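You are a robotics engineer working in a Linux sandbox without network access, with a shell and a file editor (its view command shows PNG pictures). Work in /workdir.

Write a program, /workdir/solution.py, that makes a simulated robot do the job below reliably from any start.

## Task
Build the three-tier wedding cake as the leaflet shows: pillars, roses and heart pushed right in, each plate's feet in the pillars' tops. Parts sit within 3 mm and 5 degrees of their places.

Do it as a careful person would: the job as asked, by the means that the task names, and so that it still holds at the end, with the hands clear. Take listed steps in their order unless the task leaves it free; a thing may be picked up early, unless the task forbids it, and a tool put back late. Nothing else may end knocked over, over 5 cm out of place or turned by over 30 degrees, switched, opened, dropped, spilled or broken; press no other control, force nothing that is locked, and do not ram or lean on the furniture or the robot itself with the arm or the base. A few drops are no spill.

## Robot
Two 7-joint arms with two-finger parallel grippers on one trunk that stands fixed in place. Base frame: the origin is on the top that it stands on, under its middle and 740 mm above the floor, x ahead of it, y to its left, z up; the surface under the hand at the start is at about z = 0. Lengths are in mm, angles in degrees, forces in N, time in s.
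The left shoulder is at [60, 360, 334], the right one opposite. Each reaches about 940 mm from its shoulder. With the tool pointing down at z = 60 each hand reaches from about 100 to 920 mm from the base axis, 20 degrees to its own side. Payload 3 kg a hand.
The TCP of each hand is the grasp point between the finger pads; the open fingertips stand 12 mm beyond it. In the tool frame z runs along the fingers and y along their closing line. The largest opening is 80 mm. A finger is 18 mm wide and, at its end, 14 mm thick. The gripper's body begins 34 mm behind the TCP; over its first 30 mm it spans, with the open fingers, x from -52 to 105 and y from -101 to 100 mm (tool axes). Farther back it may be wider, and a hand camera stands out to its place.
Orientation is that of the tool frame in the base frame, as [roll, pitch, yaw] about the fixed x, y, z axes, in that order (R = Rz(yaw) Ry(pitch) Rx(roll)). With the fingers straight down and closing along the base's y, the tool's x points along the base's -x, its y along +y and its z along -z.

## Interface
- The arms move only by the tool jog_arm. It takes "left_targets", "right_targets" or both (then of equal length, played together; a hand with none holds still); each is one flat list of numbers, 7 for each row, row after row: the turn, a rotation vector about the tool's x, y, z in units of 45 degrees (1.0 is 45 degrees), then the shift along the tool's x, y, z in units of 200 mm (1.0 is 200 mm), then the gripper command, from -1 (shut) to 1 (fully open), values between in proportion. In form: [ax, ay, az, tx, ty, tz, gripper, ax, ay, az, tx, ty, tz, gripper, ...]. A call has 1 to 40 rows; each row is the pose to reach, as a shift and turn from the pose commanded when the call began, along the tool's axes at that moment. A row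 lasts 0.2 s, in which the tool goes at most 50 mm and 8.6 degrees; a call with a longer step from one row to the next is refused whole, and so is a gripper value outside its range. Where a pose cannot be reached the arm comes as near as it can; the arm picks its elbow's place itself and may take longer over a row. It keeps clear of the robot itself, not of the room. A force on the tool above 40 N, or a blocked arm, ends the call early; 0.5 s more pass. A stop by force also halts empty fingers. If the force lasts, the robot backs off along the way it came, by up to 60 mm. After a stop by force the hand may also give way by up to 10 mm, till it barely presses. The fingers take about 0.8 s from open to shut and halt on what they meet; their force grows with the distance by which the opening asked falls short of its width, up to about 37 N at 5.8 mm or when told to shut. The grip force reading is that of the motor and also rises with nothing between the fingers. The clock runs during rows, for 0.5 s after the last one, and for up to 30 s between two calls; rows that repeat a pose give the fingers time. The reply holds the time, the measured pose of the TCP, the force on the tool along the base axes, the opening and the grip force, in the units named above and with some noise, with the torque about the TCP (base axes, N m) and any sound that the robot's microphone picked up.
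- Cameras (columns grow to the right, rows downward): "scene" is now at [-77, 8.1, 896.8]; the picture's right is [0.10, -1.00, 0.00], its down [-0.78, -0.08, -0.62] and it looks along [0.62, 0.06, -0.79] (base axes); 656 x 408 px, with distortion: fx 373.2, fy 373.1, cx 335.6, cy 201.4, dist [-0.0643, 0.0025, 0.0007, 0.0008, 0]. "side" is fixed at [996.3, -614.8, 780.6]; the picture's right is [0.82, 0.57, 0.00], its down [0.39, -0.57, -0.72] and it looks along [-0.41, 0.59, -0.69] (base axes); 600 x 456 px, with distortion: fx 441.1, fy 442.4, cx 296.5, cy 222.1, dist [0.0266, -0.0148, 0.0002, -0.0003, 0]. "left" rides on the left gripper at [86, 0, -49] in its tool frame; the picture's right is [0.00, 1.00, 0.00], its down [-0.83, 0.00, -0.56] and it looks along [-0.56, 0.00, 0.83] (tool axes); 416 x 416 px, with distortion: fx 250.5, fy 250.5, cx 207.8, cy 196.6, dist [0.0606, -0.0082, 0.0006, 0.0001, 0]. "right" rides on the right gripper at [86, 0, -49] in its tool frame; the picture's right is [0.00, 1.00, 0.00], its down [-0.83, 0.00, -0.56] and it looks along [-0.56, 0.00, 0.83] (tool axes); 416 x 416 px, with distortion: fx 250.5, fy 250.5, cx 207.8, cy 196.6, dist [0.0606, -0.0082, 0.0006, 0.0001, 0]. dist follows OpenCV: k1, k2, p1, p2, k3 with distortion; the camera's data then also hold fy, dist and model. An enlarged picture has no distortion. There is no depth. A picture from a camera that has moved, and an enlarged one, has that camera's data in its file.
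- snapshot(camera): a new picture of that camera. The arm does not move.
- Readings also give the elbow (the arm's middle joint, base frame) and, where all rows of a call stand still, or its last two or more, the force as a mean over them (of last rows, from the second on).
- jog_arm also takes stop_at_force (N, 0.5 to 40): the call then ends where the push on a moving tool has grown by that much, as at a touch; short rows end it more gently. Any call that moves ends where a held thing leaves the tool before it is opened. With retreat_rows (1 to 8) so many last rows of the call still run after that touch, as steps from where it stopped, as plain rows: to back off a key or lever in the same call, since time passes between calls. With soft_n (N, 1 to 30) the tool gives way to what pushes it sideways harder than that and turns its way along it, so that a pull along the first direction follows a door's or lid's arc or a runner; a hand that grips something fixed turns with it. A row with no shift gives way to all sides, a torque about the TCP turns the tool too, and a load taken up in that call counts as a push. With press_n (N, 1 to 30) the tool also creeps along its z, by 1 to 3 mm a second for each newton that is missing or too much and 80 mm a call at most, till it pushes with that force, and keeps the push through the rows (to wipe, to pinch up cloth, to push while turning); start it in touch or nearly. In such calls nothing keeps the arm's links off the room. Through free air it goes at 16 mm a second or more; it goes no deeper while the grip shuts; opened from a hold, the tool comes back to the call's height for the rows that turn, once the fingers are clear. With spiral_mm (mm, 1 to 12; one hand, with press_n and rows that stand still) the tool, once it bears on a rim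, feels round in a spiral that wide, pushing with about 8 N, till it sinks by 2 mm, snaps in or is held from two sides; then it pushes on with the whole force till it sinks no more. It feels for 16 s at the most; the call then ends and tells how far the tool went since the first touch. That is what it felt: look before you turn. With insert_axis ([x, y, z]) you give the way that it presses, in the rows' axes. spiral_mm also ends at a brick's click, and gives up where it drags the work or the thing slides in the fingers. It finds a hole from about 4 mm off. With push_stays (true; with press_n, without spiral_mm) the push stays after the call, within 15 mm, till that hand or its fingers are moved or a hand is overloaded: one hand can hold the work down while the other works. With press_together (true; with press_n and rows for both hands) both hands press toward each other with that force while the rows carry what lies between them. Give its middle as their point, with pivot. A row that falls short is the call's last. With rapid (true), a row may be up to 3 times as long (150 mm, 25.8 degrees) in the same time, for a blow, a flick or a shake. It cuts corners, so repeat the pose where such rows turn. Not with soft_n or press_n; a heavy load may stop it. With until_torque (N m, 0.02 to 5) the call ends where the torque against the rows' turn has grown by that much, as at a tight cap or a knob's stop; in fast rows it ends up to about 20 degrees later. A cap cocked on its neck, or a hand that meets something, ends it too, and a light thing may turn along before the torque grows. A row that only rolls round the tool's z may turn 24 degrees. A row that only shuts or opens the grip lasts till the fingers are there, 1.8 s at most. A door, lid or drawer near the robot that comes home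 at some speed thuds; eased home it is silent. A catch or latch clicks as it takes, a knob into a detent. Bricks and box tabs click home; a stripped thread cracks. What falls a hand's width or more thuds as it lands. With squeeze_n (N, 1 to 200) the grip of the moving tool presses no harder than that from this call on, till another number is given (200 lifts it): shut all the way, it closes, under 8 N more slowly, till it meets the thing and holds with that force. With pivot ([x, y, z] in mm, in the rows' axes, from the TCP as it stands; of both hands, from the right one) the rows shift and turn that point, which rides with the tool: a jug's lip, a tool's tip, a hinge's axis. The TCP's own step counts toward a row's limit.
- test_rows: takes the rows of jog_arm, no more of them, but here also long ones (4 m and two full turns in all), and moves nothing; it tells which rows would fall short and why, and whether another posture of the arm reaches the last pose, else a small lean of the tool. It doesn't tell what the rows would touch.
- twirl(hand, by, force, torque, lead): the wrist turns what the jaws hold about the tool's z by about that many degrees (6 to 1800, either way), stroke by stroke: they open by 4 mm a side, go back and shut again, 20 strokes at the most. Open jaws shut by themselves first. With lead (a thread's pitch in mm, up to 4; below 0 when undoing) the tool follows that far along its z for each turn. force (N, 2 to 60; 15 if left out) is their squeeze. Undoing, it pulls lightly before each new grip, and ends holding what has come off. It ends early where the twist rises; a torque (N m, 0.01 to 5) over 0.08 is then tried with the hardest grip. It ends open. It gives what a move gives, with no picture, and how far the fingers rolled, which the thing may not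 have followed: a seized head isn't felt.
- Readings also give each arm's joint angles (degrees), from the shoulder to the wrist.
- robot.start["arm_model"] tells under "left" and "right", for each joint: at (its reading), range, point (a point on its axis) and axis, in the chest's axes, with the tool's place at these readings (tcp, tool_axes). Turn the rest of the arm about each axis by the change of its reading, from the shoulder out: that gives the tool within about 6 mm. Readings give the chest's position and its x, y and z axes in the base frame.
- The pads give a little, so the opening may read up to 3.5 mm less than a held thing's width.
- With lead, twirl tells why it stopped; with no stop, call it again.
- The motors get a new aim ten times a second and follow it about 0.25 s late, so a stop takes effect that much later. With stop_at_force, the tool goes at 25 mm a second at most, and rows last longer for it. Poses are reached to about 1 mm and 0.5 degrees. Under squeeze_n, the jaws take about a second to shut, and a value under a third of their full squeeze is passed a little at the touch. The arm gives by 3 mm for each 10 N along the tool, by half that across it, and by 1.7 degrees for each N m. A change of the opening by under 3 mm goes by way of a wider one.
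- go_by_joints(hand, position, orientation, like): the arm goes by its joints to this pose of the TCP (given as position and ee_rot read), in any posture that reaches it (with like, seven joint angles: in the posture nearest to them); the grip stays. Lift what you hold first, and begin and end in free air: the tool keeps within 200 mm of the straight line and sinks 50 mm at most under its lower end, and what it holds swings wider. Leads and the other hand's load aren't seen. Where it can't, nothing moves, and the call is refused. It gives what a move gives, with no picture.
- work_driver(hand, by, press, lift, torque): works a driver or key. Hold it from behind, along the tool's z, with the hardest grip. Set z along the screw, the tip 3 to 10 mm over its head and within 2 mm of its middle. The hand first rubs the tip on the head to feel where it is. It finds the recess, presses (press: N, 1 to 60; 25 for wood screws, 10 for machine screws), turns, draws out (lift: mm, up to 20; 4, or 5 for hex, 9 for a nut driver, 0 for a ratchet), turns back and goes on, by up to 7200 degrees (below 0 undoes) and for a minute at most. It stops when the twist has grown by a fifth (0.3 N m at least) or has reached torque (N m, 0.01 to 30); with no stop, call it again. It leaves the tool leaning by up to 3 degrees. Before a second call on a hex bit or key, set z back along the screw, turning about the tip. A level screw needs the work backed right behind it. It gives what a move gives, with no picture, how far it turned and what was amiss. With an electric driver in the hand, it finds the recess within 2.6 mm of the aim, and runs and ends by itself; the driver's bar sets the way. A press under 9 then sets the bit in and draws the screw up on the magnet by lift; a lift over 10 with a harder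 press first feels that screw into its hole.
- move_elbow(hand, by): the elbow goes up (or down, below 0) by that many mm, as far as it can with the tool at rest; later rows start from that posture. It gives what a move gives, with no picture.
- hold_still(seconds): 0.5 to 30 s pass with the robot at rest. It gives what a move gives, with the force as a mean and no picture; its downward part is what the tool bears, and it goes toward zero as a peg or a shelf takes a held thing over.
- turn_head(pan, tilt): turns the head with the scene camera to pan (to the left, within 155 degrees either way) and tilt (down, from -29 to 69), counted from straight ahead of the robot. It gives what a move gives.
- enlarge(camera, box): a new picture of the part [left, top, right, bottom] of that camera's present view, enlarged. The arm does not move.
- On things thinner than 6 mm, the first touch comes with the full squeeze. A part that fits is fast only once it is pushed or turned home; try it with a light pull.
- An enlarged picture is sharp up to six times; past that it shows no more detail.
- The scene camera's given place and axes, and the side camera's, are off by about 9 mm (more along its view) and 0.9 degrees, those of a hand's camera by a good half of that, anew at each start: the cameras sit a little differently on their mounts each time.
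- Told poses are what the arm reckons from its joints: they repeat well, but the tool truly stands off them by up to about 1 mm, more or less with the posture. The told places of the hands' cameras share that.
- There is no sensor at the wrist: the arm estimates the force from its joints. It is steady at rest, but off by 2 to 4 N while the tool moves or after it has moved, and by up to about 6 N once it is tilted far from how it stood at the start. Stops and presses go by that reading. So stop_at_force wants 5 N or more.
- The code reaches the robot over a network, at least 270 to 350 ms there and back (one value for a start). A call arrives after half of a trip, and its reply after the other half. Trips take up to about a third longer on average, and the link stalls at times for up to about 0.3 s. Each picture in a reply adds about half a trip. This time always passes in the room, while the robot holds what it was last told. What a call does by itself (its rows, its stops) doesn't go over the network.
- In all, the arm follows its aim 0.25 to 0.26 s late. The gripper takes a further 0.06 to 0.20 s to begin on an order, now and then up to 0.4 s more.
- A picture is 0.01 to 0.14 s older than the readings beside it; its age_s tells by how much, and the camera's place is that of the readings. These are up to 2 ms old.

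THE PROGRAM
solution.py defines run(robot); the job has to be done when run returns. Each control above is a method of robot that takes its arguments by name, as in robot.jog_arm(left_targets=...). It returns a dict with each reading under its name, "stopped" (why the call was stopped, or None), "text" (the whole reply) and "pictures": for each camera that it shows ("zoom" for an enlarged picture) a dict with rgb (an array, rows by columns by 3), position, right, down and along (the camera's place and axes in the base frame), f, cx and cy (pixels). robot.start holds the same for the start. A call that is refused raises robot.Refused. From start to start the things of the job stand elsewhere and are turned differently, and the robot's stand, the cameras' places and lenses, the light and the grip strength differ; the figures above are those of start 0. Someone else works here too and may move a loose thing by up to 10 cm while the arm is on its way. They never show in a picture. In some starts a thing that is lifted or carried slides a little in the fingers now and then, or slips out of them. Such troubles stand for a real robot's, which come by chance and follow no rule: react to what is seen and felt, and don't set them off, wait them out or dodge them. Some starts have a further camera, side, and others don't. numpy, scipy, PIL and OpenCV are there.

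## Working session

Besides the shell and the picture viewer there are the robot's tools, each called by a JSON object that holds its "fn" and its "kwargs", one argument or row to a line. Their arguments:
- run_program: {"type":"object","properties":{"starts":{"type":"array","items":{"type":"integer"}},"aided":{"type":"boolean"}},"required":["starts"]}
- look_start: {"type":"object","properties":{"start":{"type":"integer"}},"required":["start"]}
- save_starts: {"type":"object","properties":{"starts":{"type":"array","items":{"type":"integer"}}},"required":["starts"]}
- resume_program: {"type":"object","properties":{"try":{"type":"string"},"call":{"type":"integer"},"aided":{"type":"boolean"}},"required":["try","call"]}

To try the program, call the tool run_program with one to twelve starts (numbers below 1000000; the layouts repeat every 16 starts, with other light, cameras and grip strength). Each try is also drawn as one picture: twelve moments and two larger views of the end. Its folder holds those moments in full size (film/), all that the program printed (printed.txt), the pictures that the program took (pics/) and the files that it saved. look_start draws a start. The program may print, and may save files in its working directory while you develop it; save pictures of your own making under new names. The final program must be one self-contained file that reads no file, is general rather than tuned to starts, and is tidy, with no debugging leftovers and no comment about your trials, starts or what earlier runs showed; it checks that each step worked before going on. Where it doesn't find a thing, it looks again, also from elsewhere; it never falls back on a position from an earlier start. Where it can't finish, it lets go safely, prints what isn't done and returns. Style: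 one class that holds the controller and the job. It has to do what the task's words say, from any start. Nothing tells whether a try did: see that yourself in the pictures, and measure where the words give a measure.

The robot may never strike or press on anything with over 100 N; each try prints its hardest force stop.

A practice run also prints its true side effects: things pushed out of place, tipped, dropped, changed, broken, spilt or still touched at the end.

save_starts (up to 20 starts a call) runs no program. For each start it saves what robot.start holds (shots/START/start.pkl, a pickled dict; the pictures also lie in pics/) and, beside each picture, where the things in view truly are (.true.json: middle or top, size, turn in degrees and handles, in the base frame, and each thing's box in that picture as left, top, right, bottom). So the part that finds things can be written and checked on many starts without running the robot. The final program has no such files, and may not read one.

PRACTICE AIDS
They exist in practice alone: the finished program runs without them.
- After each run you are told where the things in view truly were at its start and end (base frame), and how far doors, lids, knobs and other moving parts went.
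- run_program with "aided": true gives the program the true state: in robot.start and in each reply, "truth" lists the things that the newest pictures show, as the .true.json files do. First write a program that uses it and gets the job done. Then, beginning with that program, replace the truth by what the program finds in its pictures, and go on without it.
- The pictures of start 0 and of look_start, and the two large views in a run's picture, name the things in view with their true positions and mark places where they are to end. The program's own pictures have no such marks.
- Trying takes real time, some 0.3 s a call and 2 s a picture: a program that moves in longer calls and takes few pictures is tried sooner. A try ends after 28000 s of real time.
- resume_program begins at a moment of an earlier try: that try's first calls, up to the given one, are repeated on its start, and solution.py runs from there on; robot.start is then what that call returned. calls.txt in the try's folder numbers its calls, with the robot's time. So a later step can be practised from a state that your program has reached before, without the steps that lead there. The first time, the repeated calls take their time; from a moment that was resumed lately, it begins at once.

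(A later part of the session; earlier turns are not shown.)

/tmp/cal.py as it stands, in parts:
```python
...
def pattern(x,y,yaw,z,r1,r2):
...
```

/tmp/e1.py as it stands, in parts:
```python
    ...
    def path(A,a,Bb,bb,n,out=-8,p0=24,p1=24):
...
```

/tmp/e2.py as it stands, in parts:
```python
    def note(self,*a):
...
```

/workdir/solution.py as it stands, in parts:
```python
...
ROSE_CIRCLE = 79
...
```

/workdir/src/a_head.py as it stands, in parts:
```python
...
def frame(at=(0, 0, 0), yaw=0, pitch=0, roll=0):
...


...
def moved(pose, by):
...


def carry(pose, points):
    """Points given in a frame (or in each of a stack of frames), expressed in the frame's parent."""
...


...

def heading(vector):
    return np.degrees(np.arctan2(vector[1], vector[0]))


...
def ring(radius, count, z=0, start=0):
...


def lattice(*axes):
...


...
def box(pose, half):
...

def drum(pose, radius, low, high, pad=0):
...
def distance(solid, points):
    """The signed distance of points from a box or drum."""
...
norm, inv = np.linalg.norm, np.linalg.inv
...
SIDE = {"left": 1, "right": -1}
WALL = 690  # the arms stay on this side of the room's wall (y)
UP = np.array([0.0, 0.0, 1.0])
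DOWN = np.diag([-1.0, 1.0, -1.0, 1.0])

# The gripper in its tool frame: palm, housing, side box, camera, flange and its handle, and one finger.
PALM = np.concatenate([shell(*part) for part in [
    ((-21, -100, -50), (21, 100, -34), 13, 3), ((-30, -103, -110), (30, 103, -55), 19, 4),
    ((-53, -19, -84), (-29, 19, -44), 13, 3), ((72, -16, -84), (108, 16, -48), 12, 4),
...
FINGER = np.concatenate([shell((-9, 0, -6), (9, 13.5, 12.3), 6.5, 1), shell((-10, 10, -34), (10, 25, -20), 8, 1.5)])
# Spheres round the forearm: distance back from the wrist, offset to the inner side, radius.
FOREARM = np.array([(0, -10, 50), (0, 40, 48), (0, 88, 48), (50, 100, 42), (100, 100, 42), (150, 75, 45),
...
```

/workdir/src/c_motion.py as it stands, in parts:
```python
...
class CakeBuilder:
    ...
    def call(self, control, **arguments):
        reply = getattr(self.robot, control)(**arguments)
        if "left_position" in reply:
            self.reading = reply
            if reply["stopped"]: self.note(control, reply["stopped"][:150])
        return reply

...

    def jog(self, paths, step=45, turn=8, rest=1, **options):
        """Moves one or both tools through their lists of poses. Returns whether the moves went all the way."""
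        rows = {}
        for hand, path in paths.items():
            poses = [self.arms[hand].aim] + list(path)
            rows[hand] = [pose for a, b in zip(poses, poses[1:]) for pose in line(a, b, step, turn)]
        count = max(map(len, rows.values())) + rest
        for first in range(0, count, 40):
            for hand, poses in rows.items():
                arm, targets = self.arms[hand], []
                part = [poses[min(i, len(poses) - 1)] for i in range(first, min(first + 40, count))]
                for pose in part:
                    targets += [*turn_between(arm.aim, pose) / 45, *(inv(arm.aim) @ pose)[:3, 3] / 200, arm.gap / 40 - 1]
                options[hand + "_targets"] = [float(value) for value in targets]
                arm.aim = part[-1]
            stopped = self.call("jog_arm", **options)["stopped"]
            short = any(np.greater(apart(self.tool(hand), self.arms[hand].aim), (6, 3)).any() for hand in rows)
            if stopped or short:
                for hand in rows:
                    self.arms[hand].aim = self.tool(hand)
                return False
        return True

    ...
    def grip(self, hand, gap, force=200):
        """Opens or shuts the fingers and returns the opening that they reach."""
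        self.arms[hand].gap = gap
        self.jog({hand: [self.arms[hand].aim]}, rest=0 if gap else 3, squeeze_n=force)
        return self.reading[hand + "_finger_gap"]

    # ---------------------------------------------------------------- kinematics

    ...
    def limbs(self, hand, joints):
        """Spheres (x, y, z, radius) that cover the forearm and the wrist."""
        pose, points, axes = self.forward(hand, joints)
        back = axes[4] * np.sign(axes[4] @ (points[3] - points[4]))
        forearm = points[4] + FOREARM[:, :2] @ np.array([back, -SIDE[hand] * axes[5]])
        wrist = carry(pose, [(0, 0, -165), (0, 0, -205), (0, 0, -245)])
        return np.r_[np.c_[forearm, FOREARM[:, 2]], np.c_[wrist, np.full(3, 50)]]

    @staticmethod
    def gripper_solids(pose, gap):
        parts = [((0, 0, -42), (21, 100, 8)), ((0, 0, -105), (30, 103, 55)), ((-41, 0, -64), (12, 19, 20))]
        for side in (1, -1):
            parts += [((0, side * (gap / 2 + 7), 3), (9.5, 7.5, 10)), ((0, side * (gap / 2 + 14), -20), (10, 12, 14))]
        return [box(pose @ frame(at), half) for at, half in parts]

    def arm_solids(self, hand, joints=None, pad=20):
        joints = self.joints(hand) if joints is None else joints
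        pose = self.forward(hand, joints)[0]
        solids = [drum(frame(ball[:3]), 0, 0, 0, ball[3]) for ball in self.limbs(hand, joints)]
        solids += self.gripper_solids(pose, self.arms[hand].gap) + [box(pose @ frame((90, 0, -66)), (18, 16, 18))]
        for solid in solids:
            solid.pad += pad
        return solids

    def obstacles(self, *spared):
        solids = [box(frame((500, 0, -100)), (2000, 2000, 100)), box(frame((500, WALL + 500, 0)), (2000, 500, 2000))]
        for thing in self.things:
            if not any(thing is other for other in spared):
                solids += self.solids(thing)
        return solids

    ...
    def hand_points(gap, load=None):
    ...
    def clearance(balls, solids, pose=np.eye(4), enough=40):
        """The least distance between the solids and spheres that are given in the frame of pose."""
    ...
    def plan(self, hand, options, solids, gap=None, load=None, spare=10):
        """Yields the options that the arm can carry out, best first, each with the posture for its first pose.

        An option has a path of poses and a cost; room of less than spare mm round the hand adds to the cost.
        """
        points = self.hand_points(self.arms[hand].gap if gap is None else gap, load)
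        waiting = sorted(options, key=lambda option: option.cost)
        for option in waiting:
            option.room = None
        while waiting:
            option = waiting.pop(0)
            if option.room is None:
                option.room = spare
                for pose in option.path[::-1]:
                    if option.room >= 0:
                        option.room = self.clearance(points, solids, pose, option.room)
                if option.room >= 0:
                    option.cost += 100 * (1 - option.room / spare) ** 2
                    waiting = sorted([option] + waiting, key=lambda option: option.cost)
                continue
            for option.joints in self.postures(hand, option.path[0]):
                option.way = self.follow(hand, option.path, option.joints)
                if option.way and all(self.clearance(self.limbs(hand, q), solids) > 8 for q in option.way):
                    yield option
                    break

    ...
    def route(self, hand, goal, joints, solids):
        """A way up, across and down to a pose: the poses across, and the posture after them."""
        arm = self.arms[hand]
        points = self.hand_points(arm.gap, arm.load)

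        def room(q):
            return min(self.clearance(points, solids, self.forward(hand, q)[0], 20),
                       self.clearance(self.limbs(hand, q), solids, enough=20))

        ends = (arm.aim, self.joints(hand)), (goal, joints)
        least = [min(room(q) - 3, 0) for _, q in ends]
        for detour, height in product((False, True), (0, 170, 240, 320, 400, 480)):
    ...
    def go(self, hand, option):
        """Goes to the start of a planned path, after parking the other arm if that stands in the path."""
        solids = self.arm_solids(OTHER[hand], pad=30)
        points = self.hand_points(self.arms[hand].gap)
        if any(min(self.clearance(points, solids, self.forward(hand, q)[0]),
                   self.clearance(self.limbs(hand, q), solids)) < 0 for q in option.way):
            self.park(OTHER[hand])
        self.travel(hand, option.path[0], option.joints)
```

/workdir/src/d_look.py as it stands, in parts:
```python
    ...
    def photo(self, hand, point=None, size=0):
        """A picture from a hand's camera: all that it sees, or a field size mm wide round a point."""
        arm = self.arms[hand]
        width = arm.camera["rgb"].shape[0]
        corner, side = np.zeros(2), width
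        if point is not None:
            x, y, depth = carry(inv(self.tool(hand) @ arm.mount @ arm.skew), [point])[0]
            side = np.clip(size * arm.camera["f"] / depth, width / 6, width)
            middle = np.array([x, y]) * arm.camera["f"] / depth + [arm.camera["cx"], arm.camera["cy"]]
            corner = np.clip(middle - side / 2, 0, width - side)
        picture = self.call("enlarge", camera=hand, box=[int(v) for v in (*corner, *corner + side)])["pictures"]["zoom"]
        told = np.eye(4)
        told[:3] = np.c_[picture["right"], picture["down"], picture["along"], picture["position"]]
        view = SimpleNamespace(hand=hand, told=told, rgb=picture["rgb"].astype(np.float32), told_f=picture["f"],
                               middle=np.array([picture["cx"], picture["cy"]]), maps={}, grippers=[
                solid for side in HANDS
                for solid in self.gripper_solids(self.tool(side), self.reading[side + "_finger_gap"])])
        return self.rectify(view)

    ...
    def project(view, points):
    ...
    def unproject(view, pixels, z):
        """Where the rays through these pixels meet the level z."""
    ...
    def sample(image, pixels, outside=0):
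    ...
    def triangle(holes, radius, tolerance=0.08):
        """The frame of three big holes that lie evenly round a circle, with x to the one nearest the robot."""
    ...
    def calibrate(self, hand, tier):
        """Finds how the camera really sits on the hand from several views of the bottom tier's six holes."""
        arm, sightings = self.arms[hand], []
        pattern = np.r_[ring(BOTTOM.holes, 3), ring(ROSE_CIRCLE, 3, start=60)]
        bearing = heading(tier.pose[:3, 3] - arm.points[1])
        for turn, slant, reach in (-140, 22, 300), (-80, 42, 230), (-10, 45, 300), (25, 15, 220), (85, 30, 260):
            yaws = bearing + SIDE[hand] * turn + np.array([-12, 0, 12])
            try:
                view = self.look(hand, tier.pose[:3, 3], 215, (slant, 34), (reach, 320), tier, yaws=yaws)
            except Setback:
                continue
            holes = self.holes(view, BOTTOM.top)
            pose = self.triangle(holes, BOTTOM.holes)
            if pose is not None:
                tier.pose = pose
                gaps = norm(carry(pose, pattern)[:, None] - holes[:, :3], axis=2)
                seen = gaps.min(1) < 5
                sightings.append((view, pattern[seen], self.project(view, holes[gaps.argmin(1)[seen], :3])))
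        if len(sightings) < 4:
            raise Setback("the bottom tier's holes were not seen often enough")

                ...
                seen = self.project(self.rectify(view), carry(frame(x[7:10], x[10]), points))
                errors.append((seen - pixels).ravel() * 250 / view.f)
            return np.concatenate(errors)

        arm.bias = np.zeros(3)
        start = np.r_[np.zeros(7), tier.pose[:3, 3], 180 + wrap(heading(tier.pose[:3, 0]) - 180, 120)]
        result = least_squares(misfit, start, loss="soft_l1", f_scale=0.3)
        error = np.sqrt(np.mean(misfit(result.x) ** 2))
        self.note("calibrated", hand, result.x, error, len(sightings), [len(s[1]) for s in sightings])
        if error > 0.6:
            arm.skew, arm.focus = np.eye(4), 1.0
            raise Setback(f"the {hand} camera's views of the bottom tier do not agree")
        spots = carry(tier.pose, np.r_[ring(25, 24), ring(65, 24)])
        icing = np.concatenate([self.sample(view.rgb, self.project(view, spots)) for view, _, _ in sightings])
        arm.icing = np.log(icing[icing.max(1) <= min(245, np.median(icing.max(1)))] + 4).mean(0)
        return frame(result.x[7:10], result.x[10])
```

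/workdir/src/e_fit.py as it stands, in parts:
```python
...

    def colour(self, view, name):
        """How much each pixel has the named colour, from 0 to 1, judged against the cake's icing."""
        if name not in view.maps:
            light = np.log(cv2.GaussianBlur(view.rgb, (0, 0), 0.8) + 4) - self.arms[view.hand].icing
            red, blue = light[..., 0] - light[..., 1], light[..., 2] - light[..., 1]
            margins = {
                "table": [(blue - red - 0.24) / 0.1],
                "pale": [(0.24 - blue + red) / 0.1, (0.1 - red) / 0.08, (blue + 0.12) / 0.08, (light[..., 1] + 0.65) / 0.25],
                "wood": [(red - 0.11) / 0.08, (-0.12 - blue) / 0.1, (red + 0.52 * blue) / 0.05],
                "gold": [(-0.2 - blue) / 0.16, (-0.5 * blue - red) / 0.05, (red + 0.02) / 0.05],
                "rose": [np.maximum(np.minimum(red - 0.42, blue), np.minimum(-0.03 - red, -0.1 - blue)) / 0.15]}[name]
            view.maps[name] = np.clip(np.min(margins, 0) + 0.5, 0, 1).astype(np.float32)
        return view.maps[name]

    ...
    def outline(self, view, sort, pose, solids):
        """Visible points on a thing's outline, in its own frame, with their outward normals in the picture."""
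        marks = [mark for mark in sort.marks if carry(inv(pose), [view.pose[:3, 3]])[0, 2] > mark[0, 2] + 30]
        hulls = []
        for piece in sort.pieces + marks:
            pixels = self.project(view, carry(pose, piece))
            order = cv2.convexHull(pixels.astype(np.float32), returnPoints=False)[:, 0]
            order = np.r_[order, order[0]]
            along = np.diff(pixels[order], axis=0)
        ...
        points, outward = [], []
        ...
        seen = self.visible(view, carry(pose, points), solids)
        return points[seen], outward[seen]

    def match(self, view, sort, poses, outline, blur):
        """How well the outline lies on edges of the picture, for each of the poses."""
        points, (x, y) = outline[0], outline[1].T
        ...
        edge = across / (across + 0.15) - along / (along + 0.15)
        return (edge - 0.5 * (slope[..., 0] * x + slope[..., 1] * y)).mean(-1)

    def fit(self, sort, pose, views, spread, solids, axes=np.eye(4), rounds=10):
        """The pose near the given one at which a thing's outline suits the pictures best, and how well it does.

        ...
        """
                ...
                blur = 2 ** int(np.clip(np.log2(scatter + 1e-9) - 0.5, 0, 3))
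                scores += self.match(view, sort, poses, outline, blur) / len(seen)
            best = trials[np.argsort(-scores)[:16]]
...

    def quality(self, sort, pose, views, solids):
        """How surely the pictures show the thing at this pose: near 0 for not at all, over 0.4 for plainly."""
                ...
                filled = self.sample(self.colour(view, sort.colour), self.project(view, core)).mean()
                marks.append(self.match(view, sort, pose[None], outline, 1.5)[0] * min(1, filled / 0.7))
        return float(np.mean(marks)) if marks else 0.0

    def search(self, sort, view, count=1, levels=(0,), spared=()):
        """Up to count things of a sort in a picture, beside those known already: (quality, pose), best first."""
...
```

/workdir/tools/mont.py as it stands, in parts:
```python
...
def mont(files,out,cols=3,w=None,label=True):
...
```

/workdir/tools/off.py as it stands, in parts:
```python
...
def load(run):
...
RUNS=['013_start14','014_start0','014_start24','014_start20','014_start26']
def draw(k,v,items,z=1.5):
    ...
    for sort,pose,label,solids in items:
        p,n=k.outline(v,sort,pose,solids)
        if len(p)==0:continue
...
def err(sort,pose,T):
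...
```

View /tmp/m.png

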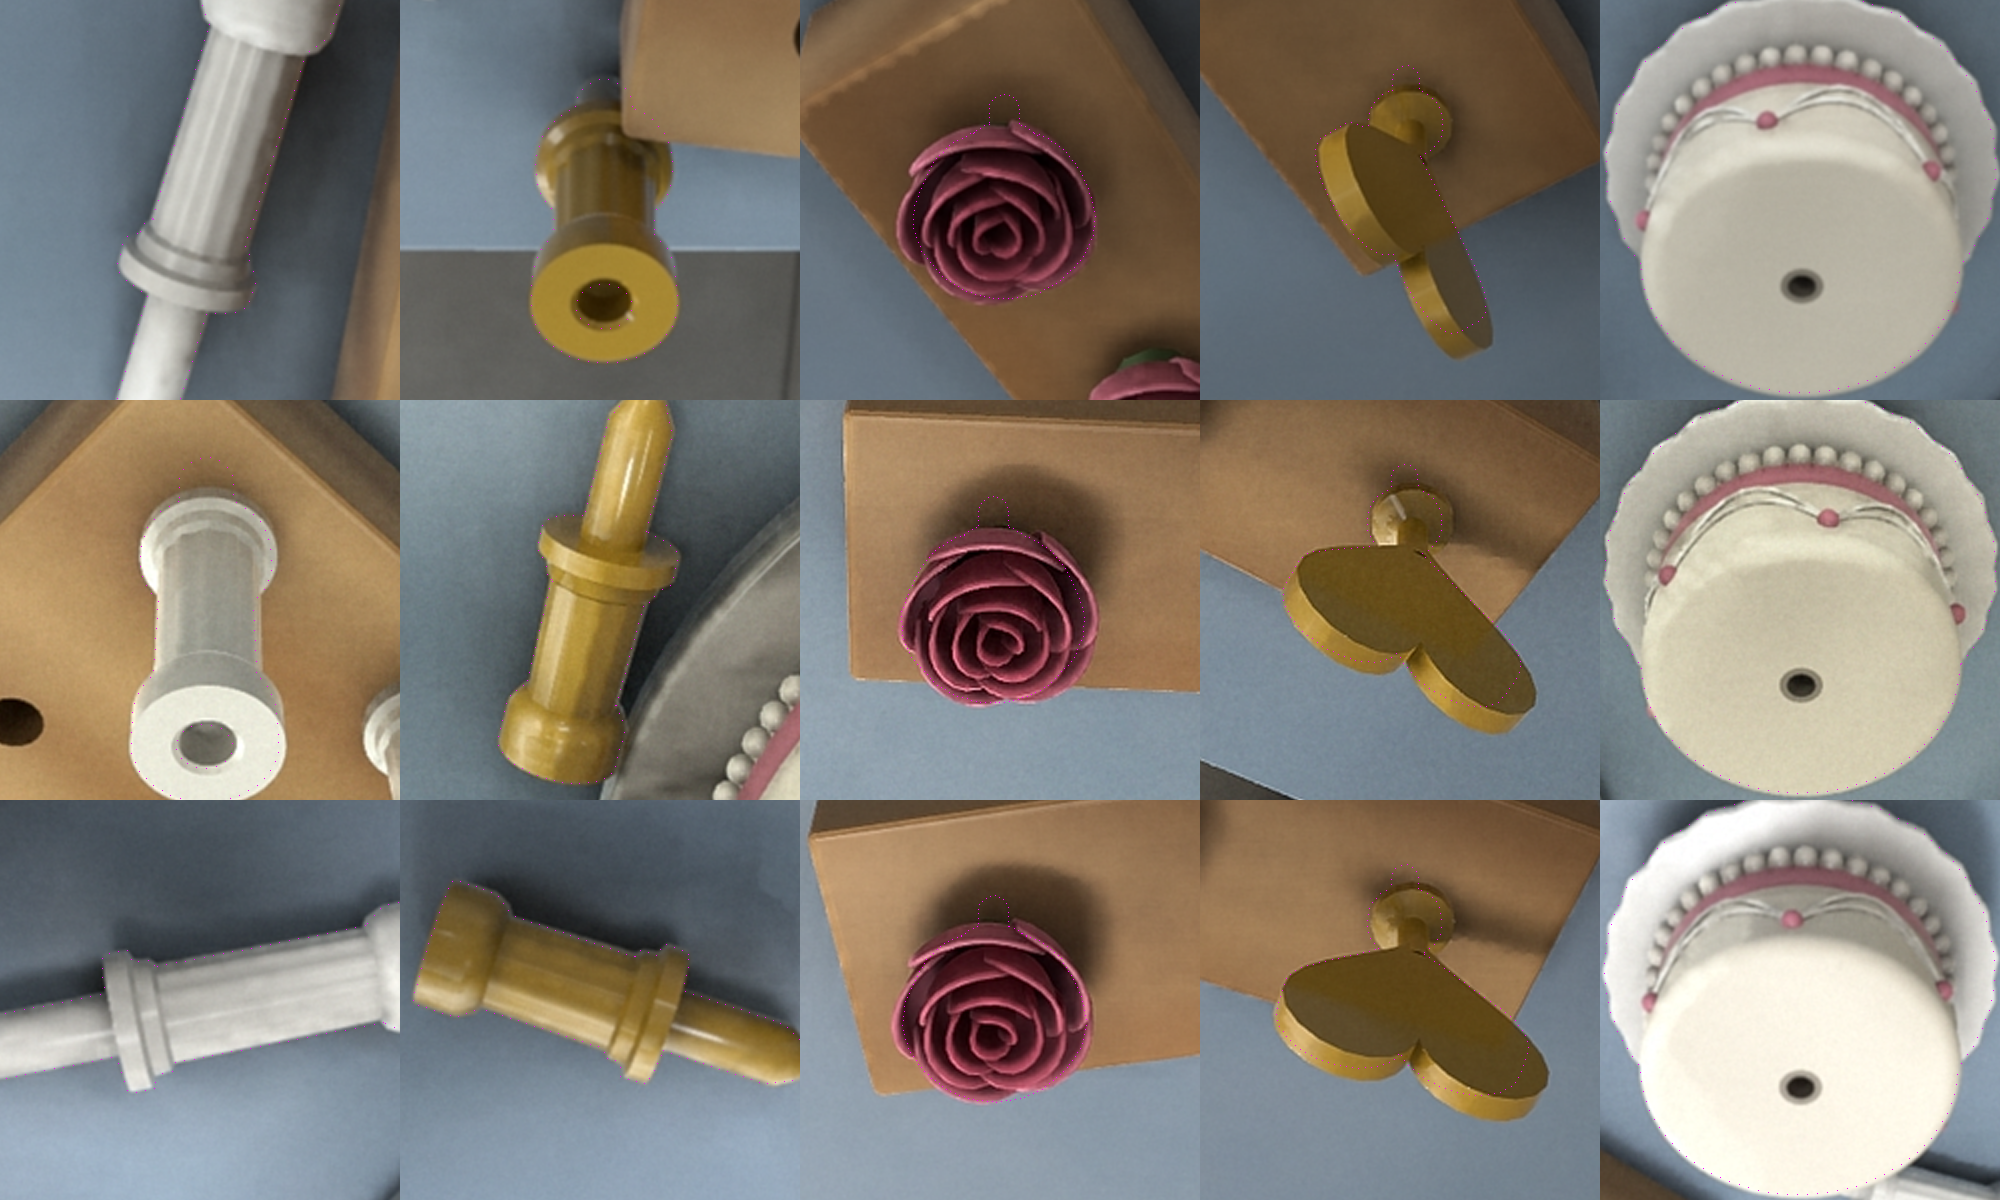

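```bash
cd /workdir
cat > src/b_kinds.py <<'E'


def turned(*profile, at=(0, 0, 0)):
    """A convex solid of revolution about z from pairs of height and radius, as its corner points."""
    return np.concatenate([ring(radius, 20 if radius < 30 else 48, z) for z, radius in profile]) + at


def slab(pose, half):
    return carry(pose, lattice(*[(-size, size) for size in half]))


def kind(name, colour, pieces, solids, stances, **more):
    """What is known of a sort of thing: convex pieces for its outline, solids for its bulk, the ways it can rest."""
    chance = np.random.default_rng(0)
    sizes = np.array([np.sort(np.ptp(piece, axis=0))[1:].prod() for piece in pieces])
    chosen = [pieces[i] for i in chance.choice(len(pieces), 60, p=sizes / sizes.sum())]
    core = np.array([chance.dirichlet((0.7, 0.7, 0.7)) @ chance.choice(piece, 3, replace=False) for piece in chosen])
    bulk = np.concatenate([piece[::max(len(piece) // 16, 1)] for piece in pieces])
    _, width, length = np.sort(np.ptp(np.concatenate(pieces), axis=0))
    return SimpleNamespace(**{"marks": [], "count": 1, "sure": 0.3, "round": False, "peg": 0, **more}, name=name,
                           colour=colour, pieces=pieces, solids=solids, stances=stances, core=core, width=width,
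                           length=length, middle=core.mean(0), bulk=np.c_[bulk, np.ones(len(bulk))])


def grips_across(height, width, opening, spins, cost=0):
    """Grips across a part's axis at this height, with the tool leaning from that axis by more or less."""
    return [SimpleNamespace(tool=frame((0, 0, height), spin, lean) @ DOWN @ frame((0, 0, -depth)), family=(lean, depth, width),
                            width=width, opening=opening, cost=cost + 0.6 * abs(lean) + 4 * (depth - PAD_MIDDLE))
            for spin, depth in product(spins, (PAD_MIDDLE, 8))
            for lean in (0, 15, -15, 30, -30, 42, -42, 52, -52, 62, -62, 75, -75, 90, -90, 135, -135)]


def peg_part(name, colour, pieces, peg, lying, **more):
    """A part with a peg: it stands in its block or on its tip, or it lies with its tip at a height and a slope."""
    solids = [drum(np.eye(4), np.hypot(*piece[:, :2].T).max(), piece[:, 2].min(), piece[:, 2].max()) for piece in pieces]
    stances = [frame((0, 0, z), yaw) for z in (BLOCK_HEIGHT - peg, 0) for yaw in range(0, 1 if more["round"] else 180, 12)]
    stances += [frame((0, 0, lying[0]), yaw, 0, lying[1]) for yaw in range(0, 360, 12)]
    return kind(name, colour, pieces, solids, stances, peg=peg, **more)


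def pillar(name, colour, peg, height, **more):
    pieces = [turned((0, 3), (6, 5.9), (peg, 5.9)), turned((peg, 13), (peg + 4.5, 13)),
              turned((peg + 4.5, 10.5), (peg + 8.5, 10.5)), turned((peg + 8.5, 9), (height - 11, 9)),
              turned((height - 12, 9), (height - 8, 12), (height, 12))]
    lengthwise = [SimpleNamespace(tool=frame((0, 0, (peg + height) / 2), spin, 0, 90) @ frame((0, 0, -20)), family=None,
                                  width=height - peg, opening=height - peg + 12, cost=90) for spin in SPINS]
    return peg_part(name, colour, pieces, peg, (13.5, 91), marks=[ring(4.6, 20, height)], height=height, count=3,
                    round=True, grips=grips_across(height - 23, 17.5, 33, SPINS) + lengthwise, squeeze=12, **more)


def tier(name, radius, height, plate, top, sockets, feet=0, base=4, **more):
    """A cake of this radius and height on a plate; top is the height of its top where it waits."""
    pieces = [turned((-height, radius), (-4, radius), (0, radius - 4)), turned((-height - base, plate), (-height, plate))]
    solids = [drum(np.eye(4), radius + 2, -height, 0), drum(np.eye(4), plate, -height - base, -height)]
    stances = [frame((0, 0, top), 180)]
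    if feet:
        pieces += [turned((-FOOT, 2.3), (0, 3.2), at=at) for at in ring(feet, 3, -height - base)]
        stances.append(frame((0, 0, height + base + FOOT), 180))
    return kind(name, "pale", pieces, solids, stances, radius=radius, plate=plate, top=top, height=height + base,
                sockets=sockets, round=True, sure=0.5, **more)


def block(name, half):
    return kind(name, "wood", [slab(frame(), half)], [box(frame(), half)],
                [frame((0, 0, half[2]), yaw) for yaw in range(0, 180, 6)])


BLOCK_HEIGHT, RISER_HEIGHT, FOOT, SPINS = 44, 36, 7, range(0, 360, 15)
TALL_SEATS, ROSE_SEATS, SHORT_SEATS, HEART_SEAT = ring(48, 3), ring(79, 3, start=60), ring(32, 3), np.zeros((1, 3))
BOTTOM = tier("bottom tier", 100, 76, 122, 88, np.r_[TALL_SEATS, ROSE_SEATS], base=12)
MIDDLE = tier("middle tier", 63, 55, 79, 95, SHORT_SEATS, feet=48, riser=52)
TOP = tier("top tier", 37.5, 45, 53, 85, HEART_SEAT, feet=32, riser=39)
TALL = pillar("tall pillar", "pale", 36, 96, tier=BOTTOM, seats=TALL_SEATS, sure=0.45)
SHORT = pillar("short pillar", "gold", 28, 73, tier=MIDDLE, seats=SHORT_SEATS)
ROSE = peg_part("rose", "rose", [turned((0, 1.5), (3, 3), (22, 3)), turned((22, 8), (27, 9)),
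                                 turned((27, 9), (35, 14.5), (43, 16.6), (47, 14), (49, 8))],
                22, (3, 72), tier=BOTTOM, seats=ROSE_SEATS, count=3, round=True, squeeze=12,
                grips=grips_across(41, 32, 45, SPINS))
HALF_HEART = np.r_[turned((-2.75, 12.5), (2.75, 12.5))[:, [0, 2, 1]] + (11.5, 0, 62.5), [(0, -2.75, 36), (0, 2.75, 36)]]
HEART = peg_part("heart", "gold", [turned((0, 1.5), (3, 3), (40, 3)), turned((22, 8), (25, 8), (27, 4)),
                                   HALF_HEART, HALF_HEART * (-1, 1, 1)],
                 22, (10, 95), tier=TOP, seats=HEART_SEAT, round=False, squeeze=12,
                 grips=grips_across(59, 5, 24, (0, 180)) + grips_across(62, 48, 60, (90, 270), cost=40))
PILLAR_BLOCK = block("pillar block", (95, 55, BLOCK_HEIGHT / 2))
FLOWER_BLOCK = block("flower block", (125, 30, BLOCK_HEIGHT / 2))
BOARD = frame((30, 0, 133), 0, -26.5), (1.5, 210, 148.5)
LEAFLET = kind("leaflet", "pale", [slab(*BOARD)], [box(*BOARD), box(frame((-55, 0, 100)), (45, 160, 100))],
               [frame(yaw=yaw) for yaw in range(-45, 46, 5)])
KINDS = BOTTOM, MIDDLE, LEAFLET, TOP, PILLAR_BLOCK, FLOWER_BLOCK, ROSE, SHORT, HEART, TALL
E
python3 - <<'E'
import re
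p='/workdir/src/a_head.py';s=open(p).read()
s=s.replace('''# Spheres round the forearm''','''PAD_MIDDLE = 3.6
# Spheres round the forearm''')
s=s.replace('''def heading(vector):''','''def spun(pose, toward):
    """The pose turned about its own z until its x points as nearly as it can in a direction."""
    return pose @ frame(yaw=heading(np.asarray(toward) @ pose[:3, :3]))


def tilt(pose):
    """The angle between a frame's z and the vertical."""
    return np.degrees(np.arccos(np.clip(pose[2, 2], -1, 1)))


def heading(vector):''')
open(p,'w').write(s)
p='/workdir/src/c_motion.py';s=open(p).read()
s=s.replace('''            if reply["stopped"]: self.note(control, reply["stopped"][:150])\n''','')
s=s.replace('''    def jog(self''','''    def gap(self, hand):
        return self.reading[hand + "_finger_gap"]

    def jog(self''')
s=s.replace('''        return self.reading[hand + "_finger_gap"]

    # ---------------------------------------------------------------- kinematics''','''        return self.gap(hand)

    # ---------------------------------------------------------------- kinematics''')
s=s.replace("self.gripper_solids(pose, self.arms[hand].gap)","self.gripper_solids(pose, self.gap(hand))")
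s=s.replace("points = self.hand_points(arm.gap, arm.load)","points = self.hand_points(self.gap(hand), arm.load)")
s=s.replace("points = self.hand_points(self.arms[hand].gap)\n","points = self.hand_points(self.gap(hand))\n")
s=s.replace("self.hand_points(self.arms[hand].gap if gap is None else gap, load)","self.hand_points(self.gap(hand) if gap is None else gap, load)")
a=s.index("    def obstacles(self");b=s.index("    @staticmethod\n    def hand_points")
s=s[:a]+'''    @staticmethod
    def solids(thing):
        into = inv(thing.pose)
        return [SimpleNamespace(**{**vars(solid), "into": solid.into @ into}) for solid in thing.kind.solids]

    def clutter(self, *spared):
        return [solid for thing in self.things if not any(thing is other for other in spared)
                for solid in self.solids(thing)]

    def obstacles(self, *spared):
        """The table first, then the wall and the things; until the leaflet is found, all the room it might take."""
        return [TABLE, WALL] + self.clutter(*spared) + ([] if self.having(LEAFLET) else [NEAR_SIDE])

'''+s[b:]
s=s.replace('''                for pose in option.path[::-1]:
                    if option.room >= 0:
                        option.room = self.clearance(points, solids, pose, option.room)
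''','''                for pose in sorted(option.path, key=lambda pose: pose[2, 3]):
                    if option.room >= 0 and self.clearance(points, solids[:1], pose) >= 0:
                        option.room = self.clearance(points, solids[1:], pose, option.room)
                    else:
                        option.room = -1
''')
open(p,'w').write(s)
p='/workdir/src/a_head.py';s=open(p).read()
s=s.replace("WALL = 690  # the arms stay on this side of the room's wall (y)\n","")
s=s.replace('''DOWN = np.diag([-1.0, 1.0, -1.0, 1.0])
''','''DOWN = np.diag([-1.0, 1.0, -1.0, 1.0])
TABLE = box(frame((500, 0, -100)), (2000, 2000, 100))
WALL = box(frame((500, 1190, 0)), (2000, 500, 2000))
NEAR_SIDE = box(frame((200, 0, 140)), (200, 600, 140))
''')
open(p,'w').write(s)
p='/workdir/src/d_look.py';s=open(p).read()
s=s.replace('''        self.note("calibrated", hand, result.x, error, len(sightings), [len(s[1]) for s in sightings])\n''','')
s=s.replace("        pattern = np.r_[ring(BOTTOM.holes, 3), ring(ROSE_CIRCLE, 3, start=60)]\n","        pattern = BOTTOM.sockets\n")
s=s.replace("self.triangle(holes, BOTTOM.holes)","self.triangle(holes, norm(pattern[0]))")
s=s.replace('''self.reading[side + "_finger_gap"]''','self.gap(side)')
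open(p,'w').write(s)
p='/workdir/src/e_fit.py';s=open(p).read()
a=s.index("    @staticmethod\n    def solids");b=s.index("    def colour(")
s=s[:a]+s[b:]
s=s.replace('''"""Visible points on a thing's outline, in its own frame, with their outward normals in the picture."""''','''"""The visible points of a thing's outline, in its own frame, their outward normals and their share of it."""''')
s=s.replace("        return points[seen], outward[seen]\n","        return points[seen], outward[seen], seen.mean()\n")
s=s.replace('''"""How well the outline lies on edges of the picture, for each of the poses."""''','''"""How well each point of the outline lies on an edge of the picture, for each of the poses."""''')
s=s.replace("        return (edge - 0.5 * (slope[..., 0] * x + slope[..., 1] * y)).mean(-1)","        return edge - 0.5 * (slope[..., 0] * x + slope[..., 1] * y)")
s=s.replace("scores += self.match(view, sort, poses, outline, blur) / len(seen)","scores += self.match(view, sort, poses, outline, blur).mean(1) / len(seen)")
s=s.replace("                marks.append(self.match(view, sort, pose[None], outline, 1.5)[0] * min(1, filled / 0.7))",
"""                scores = np.sort(self.match(view, sort, pose[None], outline, 1.5)[0])
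                marks.append(scores[len(scores) // 10:-len(scores) // 4].mean() * min(1, filled / 0.7, outline[2] / 0.5))""")
a=s.index("    def search(")
s=s[:a]+'''    def guesses(self, sort, view, levels):
        """Poses of rest, on surfaces at these levels, in which a thing would cover a patch of its colour."""
        solids, mask = self.clutter(), self.colour(view, sort.colour)
        scale = view.f / (view.pose[2, 3] - 40)
        stride = max(1, int(sort.width * scale / 6))
        small = cv2.resize(mask, None, fx=0.25, fy=0.25, interpolation=cv2.INTER_AREA)
        standout = mask - 0.8 * cv2.resize(cv2.GaussianBlur(small, (0, 0), 0.1 * sort.width * scale), mask.shape)
        pixels = np.argwhere(cv2.blur(standout, (stride, stride))[::stride, ::stride] > 0.22)[:, ::-1] * stride
        found = []
        for level, stance in product(levels, sort.stances if len(pixels) else []):
            middle, neck = carry(moved(stance, level * UP), [sort.middle, (sort.peg + 3) * UP])
            spots = self.unproject(view, pixels, middle[2])
            spots = spots[(np.abs(spots[:, :2] - (560, 40)) < (400, 640)).all(1)]
            for solid in solids:
                spots = spots[(distance(solid, spots) > 0) & (distance(solid, spots + neck - middle) > 0)]
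            if level:
                spots = spots[np.min([distance(solid, spots * (1, 1, 0) + (0, 0, level - 2)) for solid in solids], 0) < 0]
            if len(spots):
                shifts = spots - middle + level * UP
                scores = self.sample(standout, self.project(view, carry(stance, sort.core) + shifts[:, None])).mean(1)
                found += [(scores[i], moved(stance, shifts[i])) for i in np.argsort(-scores)[:25] if scores[i] > 0.1]
        return [pose for _, pose in sorted(found, key=lambda guess: -guess[0])]

    def search(self, sort, view, count, levels):
        """Where a picture may show further things of a sort: pairs of pose and quality."""
        tried, found = [], []
        for pose in self.guesses(sort, view, levels):
            spot = carry(pose, [sort.middle])[0]
            if len(tried) < 4 * count + 3 and not any(norm(spot - other) < 0.8 * sort.width and pose[:3, 2] @ axis > 0.5
                                                      and abs(spot[2] - other[2]) < 5 for other, axis in tried):
                tried.append((spot, pose[:3, 2]))
                size, turn = 2 + sort.width / 14, 0 if sort.round and tilt(pose) < 45 else 6
                found.append(self.fit(sort, pose, [view], (size, size, 0, 0, 0, turn), self.clutter(), rounds=7))
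        return found
'''
open(p,'w').write(s)
E
cat > src/f_find.py <<'E'

    # ---------------------------------------------------------------- keeping track of the things

    def having(self, sort):
        return [thing for thing in self.things if thing.kind is sort]

    def add(self, sort, pose, placed=False):
        self.things.append(SimpleNamespace(kind=sort, pose=pose, placed=placed, studied=False))
        return self.things[-1]

    def forget(self, thing):
        self.things = [other for other in self.things if other is not thing]

    @staticmethod
    def centre(thing):
        return carry(thing.pose, [thing.kind.middle])[0]

    def missing(self, sort):
        held = sum(arm.load is not None and arm.load.kind is sort for arm in self.arms.values())
        return sort.count - held - len(self.having(sort))

    def take_stock(self, views, sorts, levels):
        """Drops the loose things that these pictures show to be gone, then adds the missing ones that they show."""
        for thing in [thing for thing in self.things if not thing.placed]:
            sort, solids = thing.kind, self.clutter(thing)
            showing = [view for view in views if self.outline(view, sort, thing.pose, solids)[2] > 0.6]
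            if showing and all(self.fit(sort, thing.pose, [view], (2, 2, 0, 0, 0, 1), solids, rounds=6)[1] < sort.sure / 2
                               for view in showing):
                self.forget(thing)
        for sort in filter(self.missing, sorts):
            found = [(*hit, view) for view in views
                     for hit in self.search(sort, view, self.missing(sort), levels if sort.peg else (0,))]
            for pose, mark, view in sorted(found, key=lambda hit: -hit[1]):
                core = carry(pose, sort.core)
                taken = [self.project(view, carry(other.pose, other.kind.core)) for other in self.having(sort)]
                room = 0.4 * sort.width * view.f / norm(core[0] - view.pose[:3, 3])
                if (mark > sort.sure and self.missing(sort) and all(norm(core.mean(0) - spot) > 15 for spot in self.phantoms)
                        and all(norm(pixels - self.project(view, core).mean(0), axis=1).min() > room for pixels in taken)):
                    self.add(sort, pose)
E
cat > /tmp/t1.py <<'E'
from off import *
ims=[]
for run in RUNS:
    k,V,T=load(run);k.phantoms=[];print(run);V=[V[0],V[1],V[3]]
    search=k.search;log={}
    def s2(sort,*a):
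        t=time.time();F=search(sort,*a);log.setdefault(sort.name,[0,[]]);log[sort.name][0]+=time.time()-t;log[sort.name][1]+=[(q,norm(err(sort,p,T)[0][:2])) for p,q in F];return F
    k.search=s2
    k.take_stock(V,KINDS,(0,))
    for sort in KINDS:
        t,L=log[sort.name];print('  %-13s %.1fs'%(sort.name,t),[np.round(err(sort,th.pose,T)[0]).astype(int).tolist() for th in k.having(sort) if np.isfinite(err(sort,th.pose,T)[0][0])],len(k.having(sort)),'true',['%.2f'%q for q,e in sorted(L)[::-1] if not e>25][:4],'false',['%.2f'%q for q,e in sorted(L)[::-1] if e>25][:2])
E
sed -i 's/p,n=k.outline(v,sort,pose,solids)/p,n,_=k.outline(v,sort,pose,solids)/' tools/off.py
PYTHONPATH=$PYTHONPATH:tools python3 /tmp/t1.py
```

```text
013_start14
  bottom tier   0.4s [] 1 true ['0.77', '0.73', '0.68', '0.14'] false []
  middle tier   0.3s [[-2, -1, 0]] 1 true ['0.77', '0.56'] false ['0.18', '0.13']
  leaflet       0.5s [[-162, 318, -133]] 1 true ['0.38'] false ['0.54', '0.34']
  top tier      0.3s [[0, -1, 0]] 1 true ['0.82', '0.76', '0.50', '0.44'] false ['0.43', '0.30']
  pillar block  0.3s [[2, -1, 0]] 1 true ['0.65', '0.60'] false ['0.03', '0.03']
  flower block  0.5s [] 1 true ['0.51', '0.28', '0.27', '0.17'] false []
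  rose          0.3s [[-1, 0, -1], [-1, 0, -1], [-1, 1, -1]] 3 true ['0.78', '0.78', '0.72'] false ['0.06', '0.04']
  short pillar  0.9s [[0, 0, -5], [-1, 0, -1], [-1, 0, 0]] 3 true ['0.54', '0.52', '0.47', '0.45'] false ['0.36', '0.35']
  heart         0.8s [[0, 1, 0]] 1 true ['0.53'] false ['0.39', '0.39']
  tall pillar   6.4s [[-1, 2, 0], [-1, 0, 0]] 2 true ['0.71', '0.70', '0.68', '0.40'] false ['0.40', '0.39']
014_start0
  bottom tier   0.4s [[1, 0, 0]] 1 true ['0.84', '0.82', '0.75'] false ['0.17', '0.05']
  middle tier   0.3s [[-1, -1, 0]] 1 true ['0.86', '0.43'] false ['0.33', '0.26']
  leaflet       0.5s [[0, -1, -133]] 1 true ['0.48'] false ['0.33', '0.19']
  top tier      0.3s [[-1, 0, 0]] 1 true ['0.82', '0.81', '0.52', '0.47'] false ['0.44', '0.34']
  pillar block  0.3s [[7, -2, 0]] 1 true ['0.59', '0.57'] false ['0.09', '0.08']
  flower block  0.5s [] 1 true ['0.66', '0.44', '0.27', '0.21'] false []
  rose          0.1s [[0, -1, -1], [0, -1, -1], [0, -1, -1]] 3 true ['0.80', '0.75', '0.74'] false []
  short pillar  0.6s [[-1, 0, -1], [0, -1, -1], [4, -3, -24]] 3 true ['0.51', '0.51', '0.49', '0.47'] false ['0.32', '0.20']
  heart         0.6s [[-1, -1, 0]] 1 true ['0.39', '0.33'] false ['0.15', '0.14']
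  tall pillar   5.7s [[1, -1, 0], [1, -3, 0], [0, -1, 0]] 3 true ['0.75', '0.66', '0.64', '0.63'] false ['0.44', '0.44']
014_start24
  bottom tier   0.4s [[-2, 2, 0]] 1 true ['0.77', '0.68', '0.66'] false ['0.24', '0.16']
  middle tier   0.3s [[-2, 0, 0]] 1 true ['0.78', '0.36', '0.35'] false ['0.36', '0.31']
  leaflet       0.4s [[-2, -1, -133]] 1 true ['0.47'] false ['0.40', '0.26']
  top tier      0.3s [[-1, 2, 0]] 1 true ['0.83', '0.79', '0.55', '0.00'] false ['0.52', '0.44']
  pillar block  0.3s [[1, 1, 0]] 1 true ['0.66'] false ['0.16', '0.10']
  flower block  0.4s [] 1 true ['0.52', '0.25', '0.23', '0.09'] false []
  rose          0.2s [[-1, 0, -1], [-1, 1, -1], [0, 0, -1]] 3 true ['0.78', '0.73', '0.71'] false ['0.00', '0.00']
  short pillar  1.0s [[-2, 1, 0], [0, 1, -1], [0, 1, -1]] 3 true ['0.56', '0.54', '0.50', '0.49'] false ['0.29', '0.24']
  heart         0.8s [[0, 0, -1]] 1 true ['0.53', '0.40'] false ['0.48', '0.43']
  tall pillar   5.8s [[0, 0, 0], [0, 1, 0], [-1, 1, 0]] 3 true ['0.74', '0.65', '0.60'] false ['0.47', '0.42']
014_start20
  bottom tier   0.5s [[1, 1, 0]] 1 true ['0.75', '0.72', '0.67'] false ['0.17', '0.16']
  middle tier   0.4s [[0, 2, 0]] 1 true ['0.68', '0.41', '0.34'] false ['0.36', '0.21']
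  leaflet       0.5s [[0, 1, -133]] 1 true ['0.83', '0.21'] false ['0.25', '0.19']
  top tier      0.3s [[2, 2, 0]] 1 true ['0.76', '0.76', '0.52', '0.46'] false ['0.40', '0.36']
  pillar block  0.4s [] 1 true ['0.59', '0.10', '0.07', '0.05'] false []
  flower block  0.6s [] 1 true ['0.43', '0.25', '0.24', '0.23'] false []
  rose          0.2s [[0, 1, -1], [0, 1, -1], [0, 1, -1]] 3 true ['0.78', '0.75', '0.75'] false ['0.00', '0.00']
  short pillar  0.9s [[0, 0, -1], [0, 1, -1], [1, 1, -1]] 3 true ['0.53', '0.52', '0.51', '0.48'] false ['0.33', '0.20']
  heart         0.8s [[1, 0, -1]] 1 true ['0.51', '0.29'] false ['0.22', '0.22']
  tall pillar   6.7s [[2, 0, 0], [2, 1, 0], [2, 1, 0]] 3 true ['0.75', '0.69', '0.68', '0.36'] false ['0.45', '0.39']
014_start26
  bottom tier   0.3s [] 1 true ['0.85', '0.73', '0.58', '0.17'] false []
  middle tier   0.4s [[-1, -1, 0]] 1 true ['0.75', '0.65'] false ['0.26', '0.24']
  leaflet       0.5s [[-1, 1, -133]] 1 true ['0.67', '0.25'] false ['0.06', '0.03']
  top tier      0.3s [[0, 0, 0]] 1 true ['0.84', '0.78', '0.53', '0.48'] false ['0.31', '0.28']
  pillar block  0.3s [[2, -1, 0]] 1 true ['0.54', '0.31'] false ['0.22', '0.15']
  flower block  0.4s [] 1 true ['0.57', '0.28', '0.20', '0.15'] false []
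  rose          0.2s [[0, 0, -1], [0, 1, -1], [0, 0, -1]] 3 true ['0.78', '0.73', '0.70'] false ['0.00', '0.00']
  short pillar  0.9s [[-2, 0, -1], [-1, -1, -1], [0, -1, -1]] 3 true ['0.57', '0.52', '0.50', '0.46'] false ['0.24', '0.09']
  heart         0.8s [[-1, 1, -1]] 1 true ['0.42'] false ['0.19', '0.05']
  tall pillar   5.8s [[0, -1, 0], [-1, 0, 0], [0, -1, 0]] 3 true ['0.76', '0.67', '0.64', '0.60'] false ['0.46', '0.44']
```

```bash
cd /workdir; cat > /tmp/t3.py <<'E'
from off import *
ims=[]
k,V,T=load(RUNS[0])
for i in (0,1,3):
    F=sorted(k.search(LEAFLET,V[i],1,(0,)),key=lambda f:-f[1])[:2];print(i,[(p[:2,3].round(),round(heading(p[:3,0])),round(q,2),k.outline(V[i],LEAFLET,p,[])[2].round(2)) for p,q in F])
    P=frame((331,-134,0),14);print('true',k.quality(LEAFLET,P,[V[i]],[]),k.outline(V[i],LEAFLET,P,[])[2])
    ims.append(draw(k,V[i],[(LEAFLET,F[0][0],'',[])],1))
k,V,T=load(RUNS[1])
for i in (1,2):
    F=sorted(k.search(PILLAR_BLOCK,V[i],1,(0,)),key=lambda f:-f[1])[:1];print(F[0][0][:2,3],F[0][1])
    ims.append(draw(k,V[i],[(PILLAR_BLOCK,frame((752,-207,22),82),'',[])],1))
ims.append(cv2.cvtColor((k.colour(V[2],'wood')*255).astype(np.uint8),8))
mont(ims,'/tmp/m.png',3)
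E
PYTHONPATH=$PYTHONPATH:tools python3 /tmp/t3.py
```

```text
0 [(array([758., 452.]), 0, 0.34, np.float64(0.51)), (array([604., -53.]), -59, 0.24, np.float64(0.2))]
true 0.15366218042588825 0.10454545454545454
1 [(array([ 753., -303.]), 0, 0.32, np.float64(0.56)), (array([ 391., -249.]), -67, 0.11, np.float64(0.39))]
true 0.7148964719384631 0.37272727272727274
3 [(array([170., 184.]), 41, 0.52, np.float64(0.53)), (array([ 331., -136.]), 14, 0.41, np.float64(0.92))]
true 0.38341783514684546 0.9227272727272727
[ 758.45 -208.54] 0.5924819668309534
[ 758.63 -208.11] 0.5843736638450879
```

View /tmp/m.png

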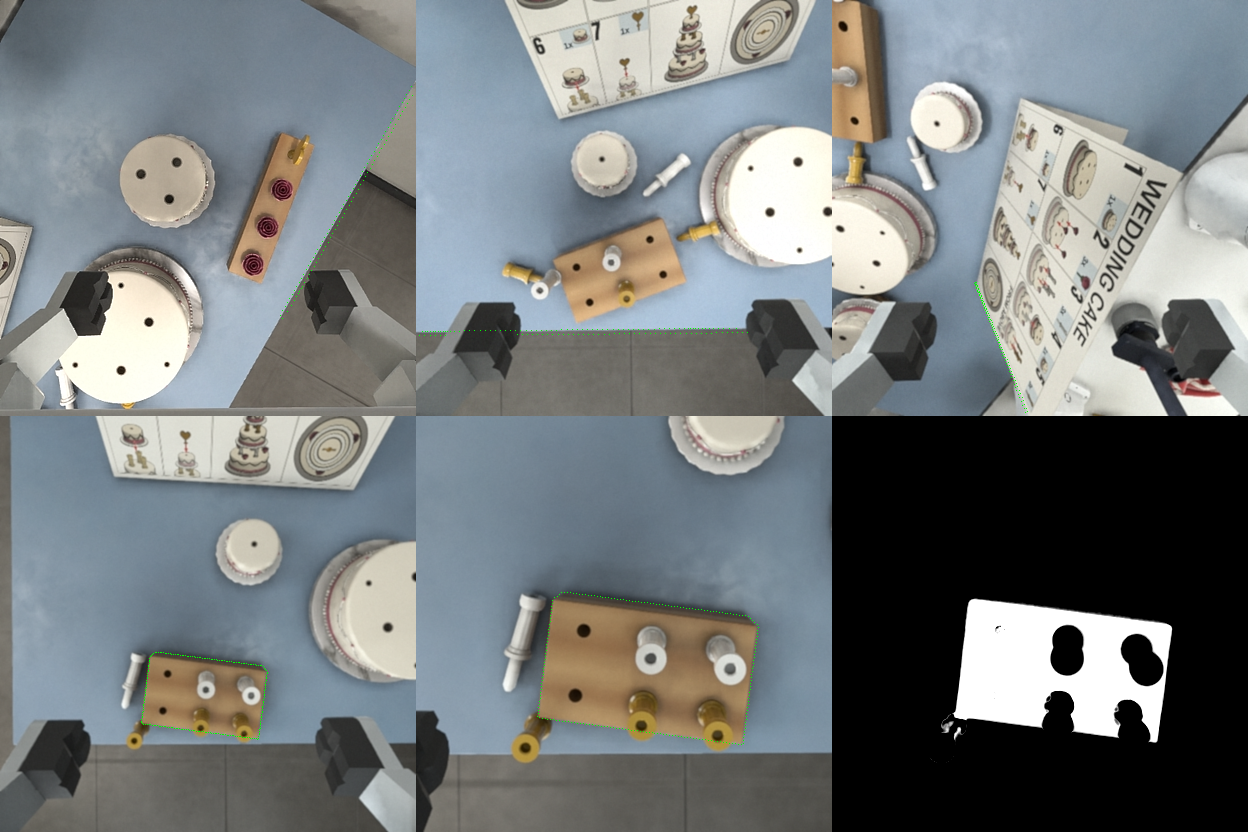

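```bash
cd /workdir; cat > /tmp/t4.py <<'E'
from off import *
for run,P in ((RUNS[1],frame((752,-207,22),82)),(RUNS[0],frame((733,-209,22),110)),(RUNS[2],frame((715,-158,22),76)),(RUNS[4],frame((754,-230,22),95))):
  k,V,T=load(run)
  for v in (V[2],V[3]):
    light=np.log(cv2.GaussianBlur(v.rgb,(0,0),0.8)+4)-k.arms[v.hand].icing
    f=np.dstack([light[...,0]-light[...,1],light[...,2]-light[...,1],light[...,1]]).astype(np.float32)
    print(run,[k.sample(f,k.project(v,carry(P,[p])))[0] for p in ((0,55,0),(-40,55,-12),(0,55,10),(-40,0,22),(0,75,-22))])
E
PYTHONPATH=$PYTHONPATH:tools python3 /tmp/t4.py
```

```text
014_start0 [array([ 0.1 , -0.06, -0.9 ], dtype=float32), array([ 0.05,  0.02, -0.99], dtype=float32), array([ 0.12, -0.09, -0.8 ], dtype=float32), array([ 0.18, -0.27, -0.23], dtype=float32), array([-0.14,  0.18, -0.43], dtype=float32)]
014_start0 [array([ 0.17, -0.17, -1.05], dtype=float32), array([ 0.11, -0.11, -1.08], dtype=float32), array([ 0.16, -0.17, -0.87], dtype=float32), array([0., 0., 0.], dtype=float32), array([-0.16,  0.19, -0.37], dtype=float32)]
013_start14 [array([ 0.13, -0.09, -0.81], dtype=float32), array([ 0.07, -0.02, -0.88], dtype=float32), array([ 0.15, -0.14, -0.78], dtype=float32), array([ 0.16, -0.22, -0.26], dtype=float32), array([-0.13,  0.18, -0.58], dtype=float32)]
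013_start14 [array([ 0.16, -0.2 , -0.8 ], dtype=float32), array([ 0.17, -0.18, -0.98], dtype=float32), array([ 0.15, -0.2 , -0.69], dtype=float32), array([0., 0., 0.], dtype=float32), array([-0.13,  0.18, -0.15], dtype=float32)]
014_start24 [array([ 0.09, -0.05, -0.75], dtype=float32), array([ 0.06, -0.01, -0.82], dtype=float32), array([ 0.13, -0.08, -0.74], dtype=float32), array([ 0.17, -0.23, -0.37], dtype=float32), array([-0.12,  0.16, -0.41], dtype=float32)]
014_start24 [array([ 0.14, -0.11, -0.82], dtype=float32), array([ 0.12, -0.12, -0.93], dtype=float32), array([ 0.15, -0.18, -0.74], dtype=float32), array([-0.03,  0.07,  0.22], dtype=float32), array([-0.15,  0.18, -0.35], dtype=float32)]
014_start26 [array([ 0.14, -0.09, -0.98], dtype=float32), array([ 0.08, -0.02, -1.03], dtype=float32), array([ 0.15, -0.12, -0.86], dtype=float32), array([ 0.18, -0.27, -0.42], dtype=float32), array([-0.13,  0.17, -0.72], dtype=float32)]
014_start26 [array([ 0.21, -0.23, -1.02], dtype=float32), array([ 0.15, -0.2 , -1.02], dtype=float32), array([ 0.18, -0.22, -0.83], dtype=float32), array([0., 0., 0.], dtype=float32), array([-0.14,  0.17, -0.49], dtype=float32)]
```

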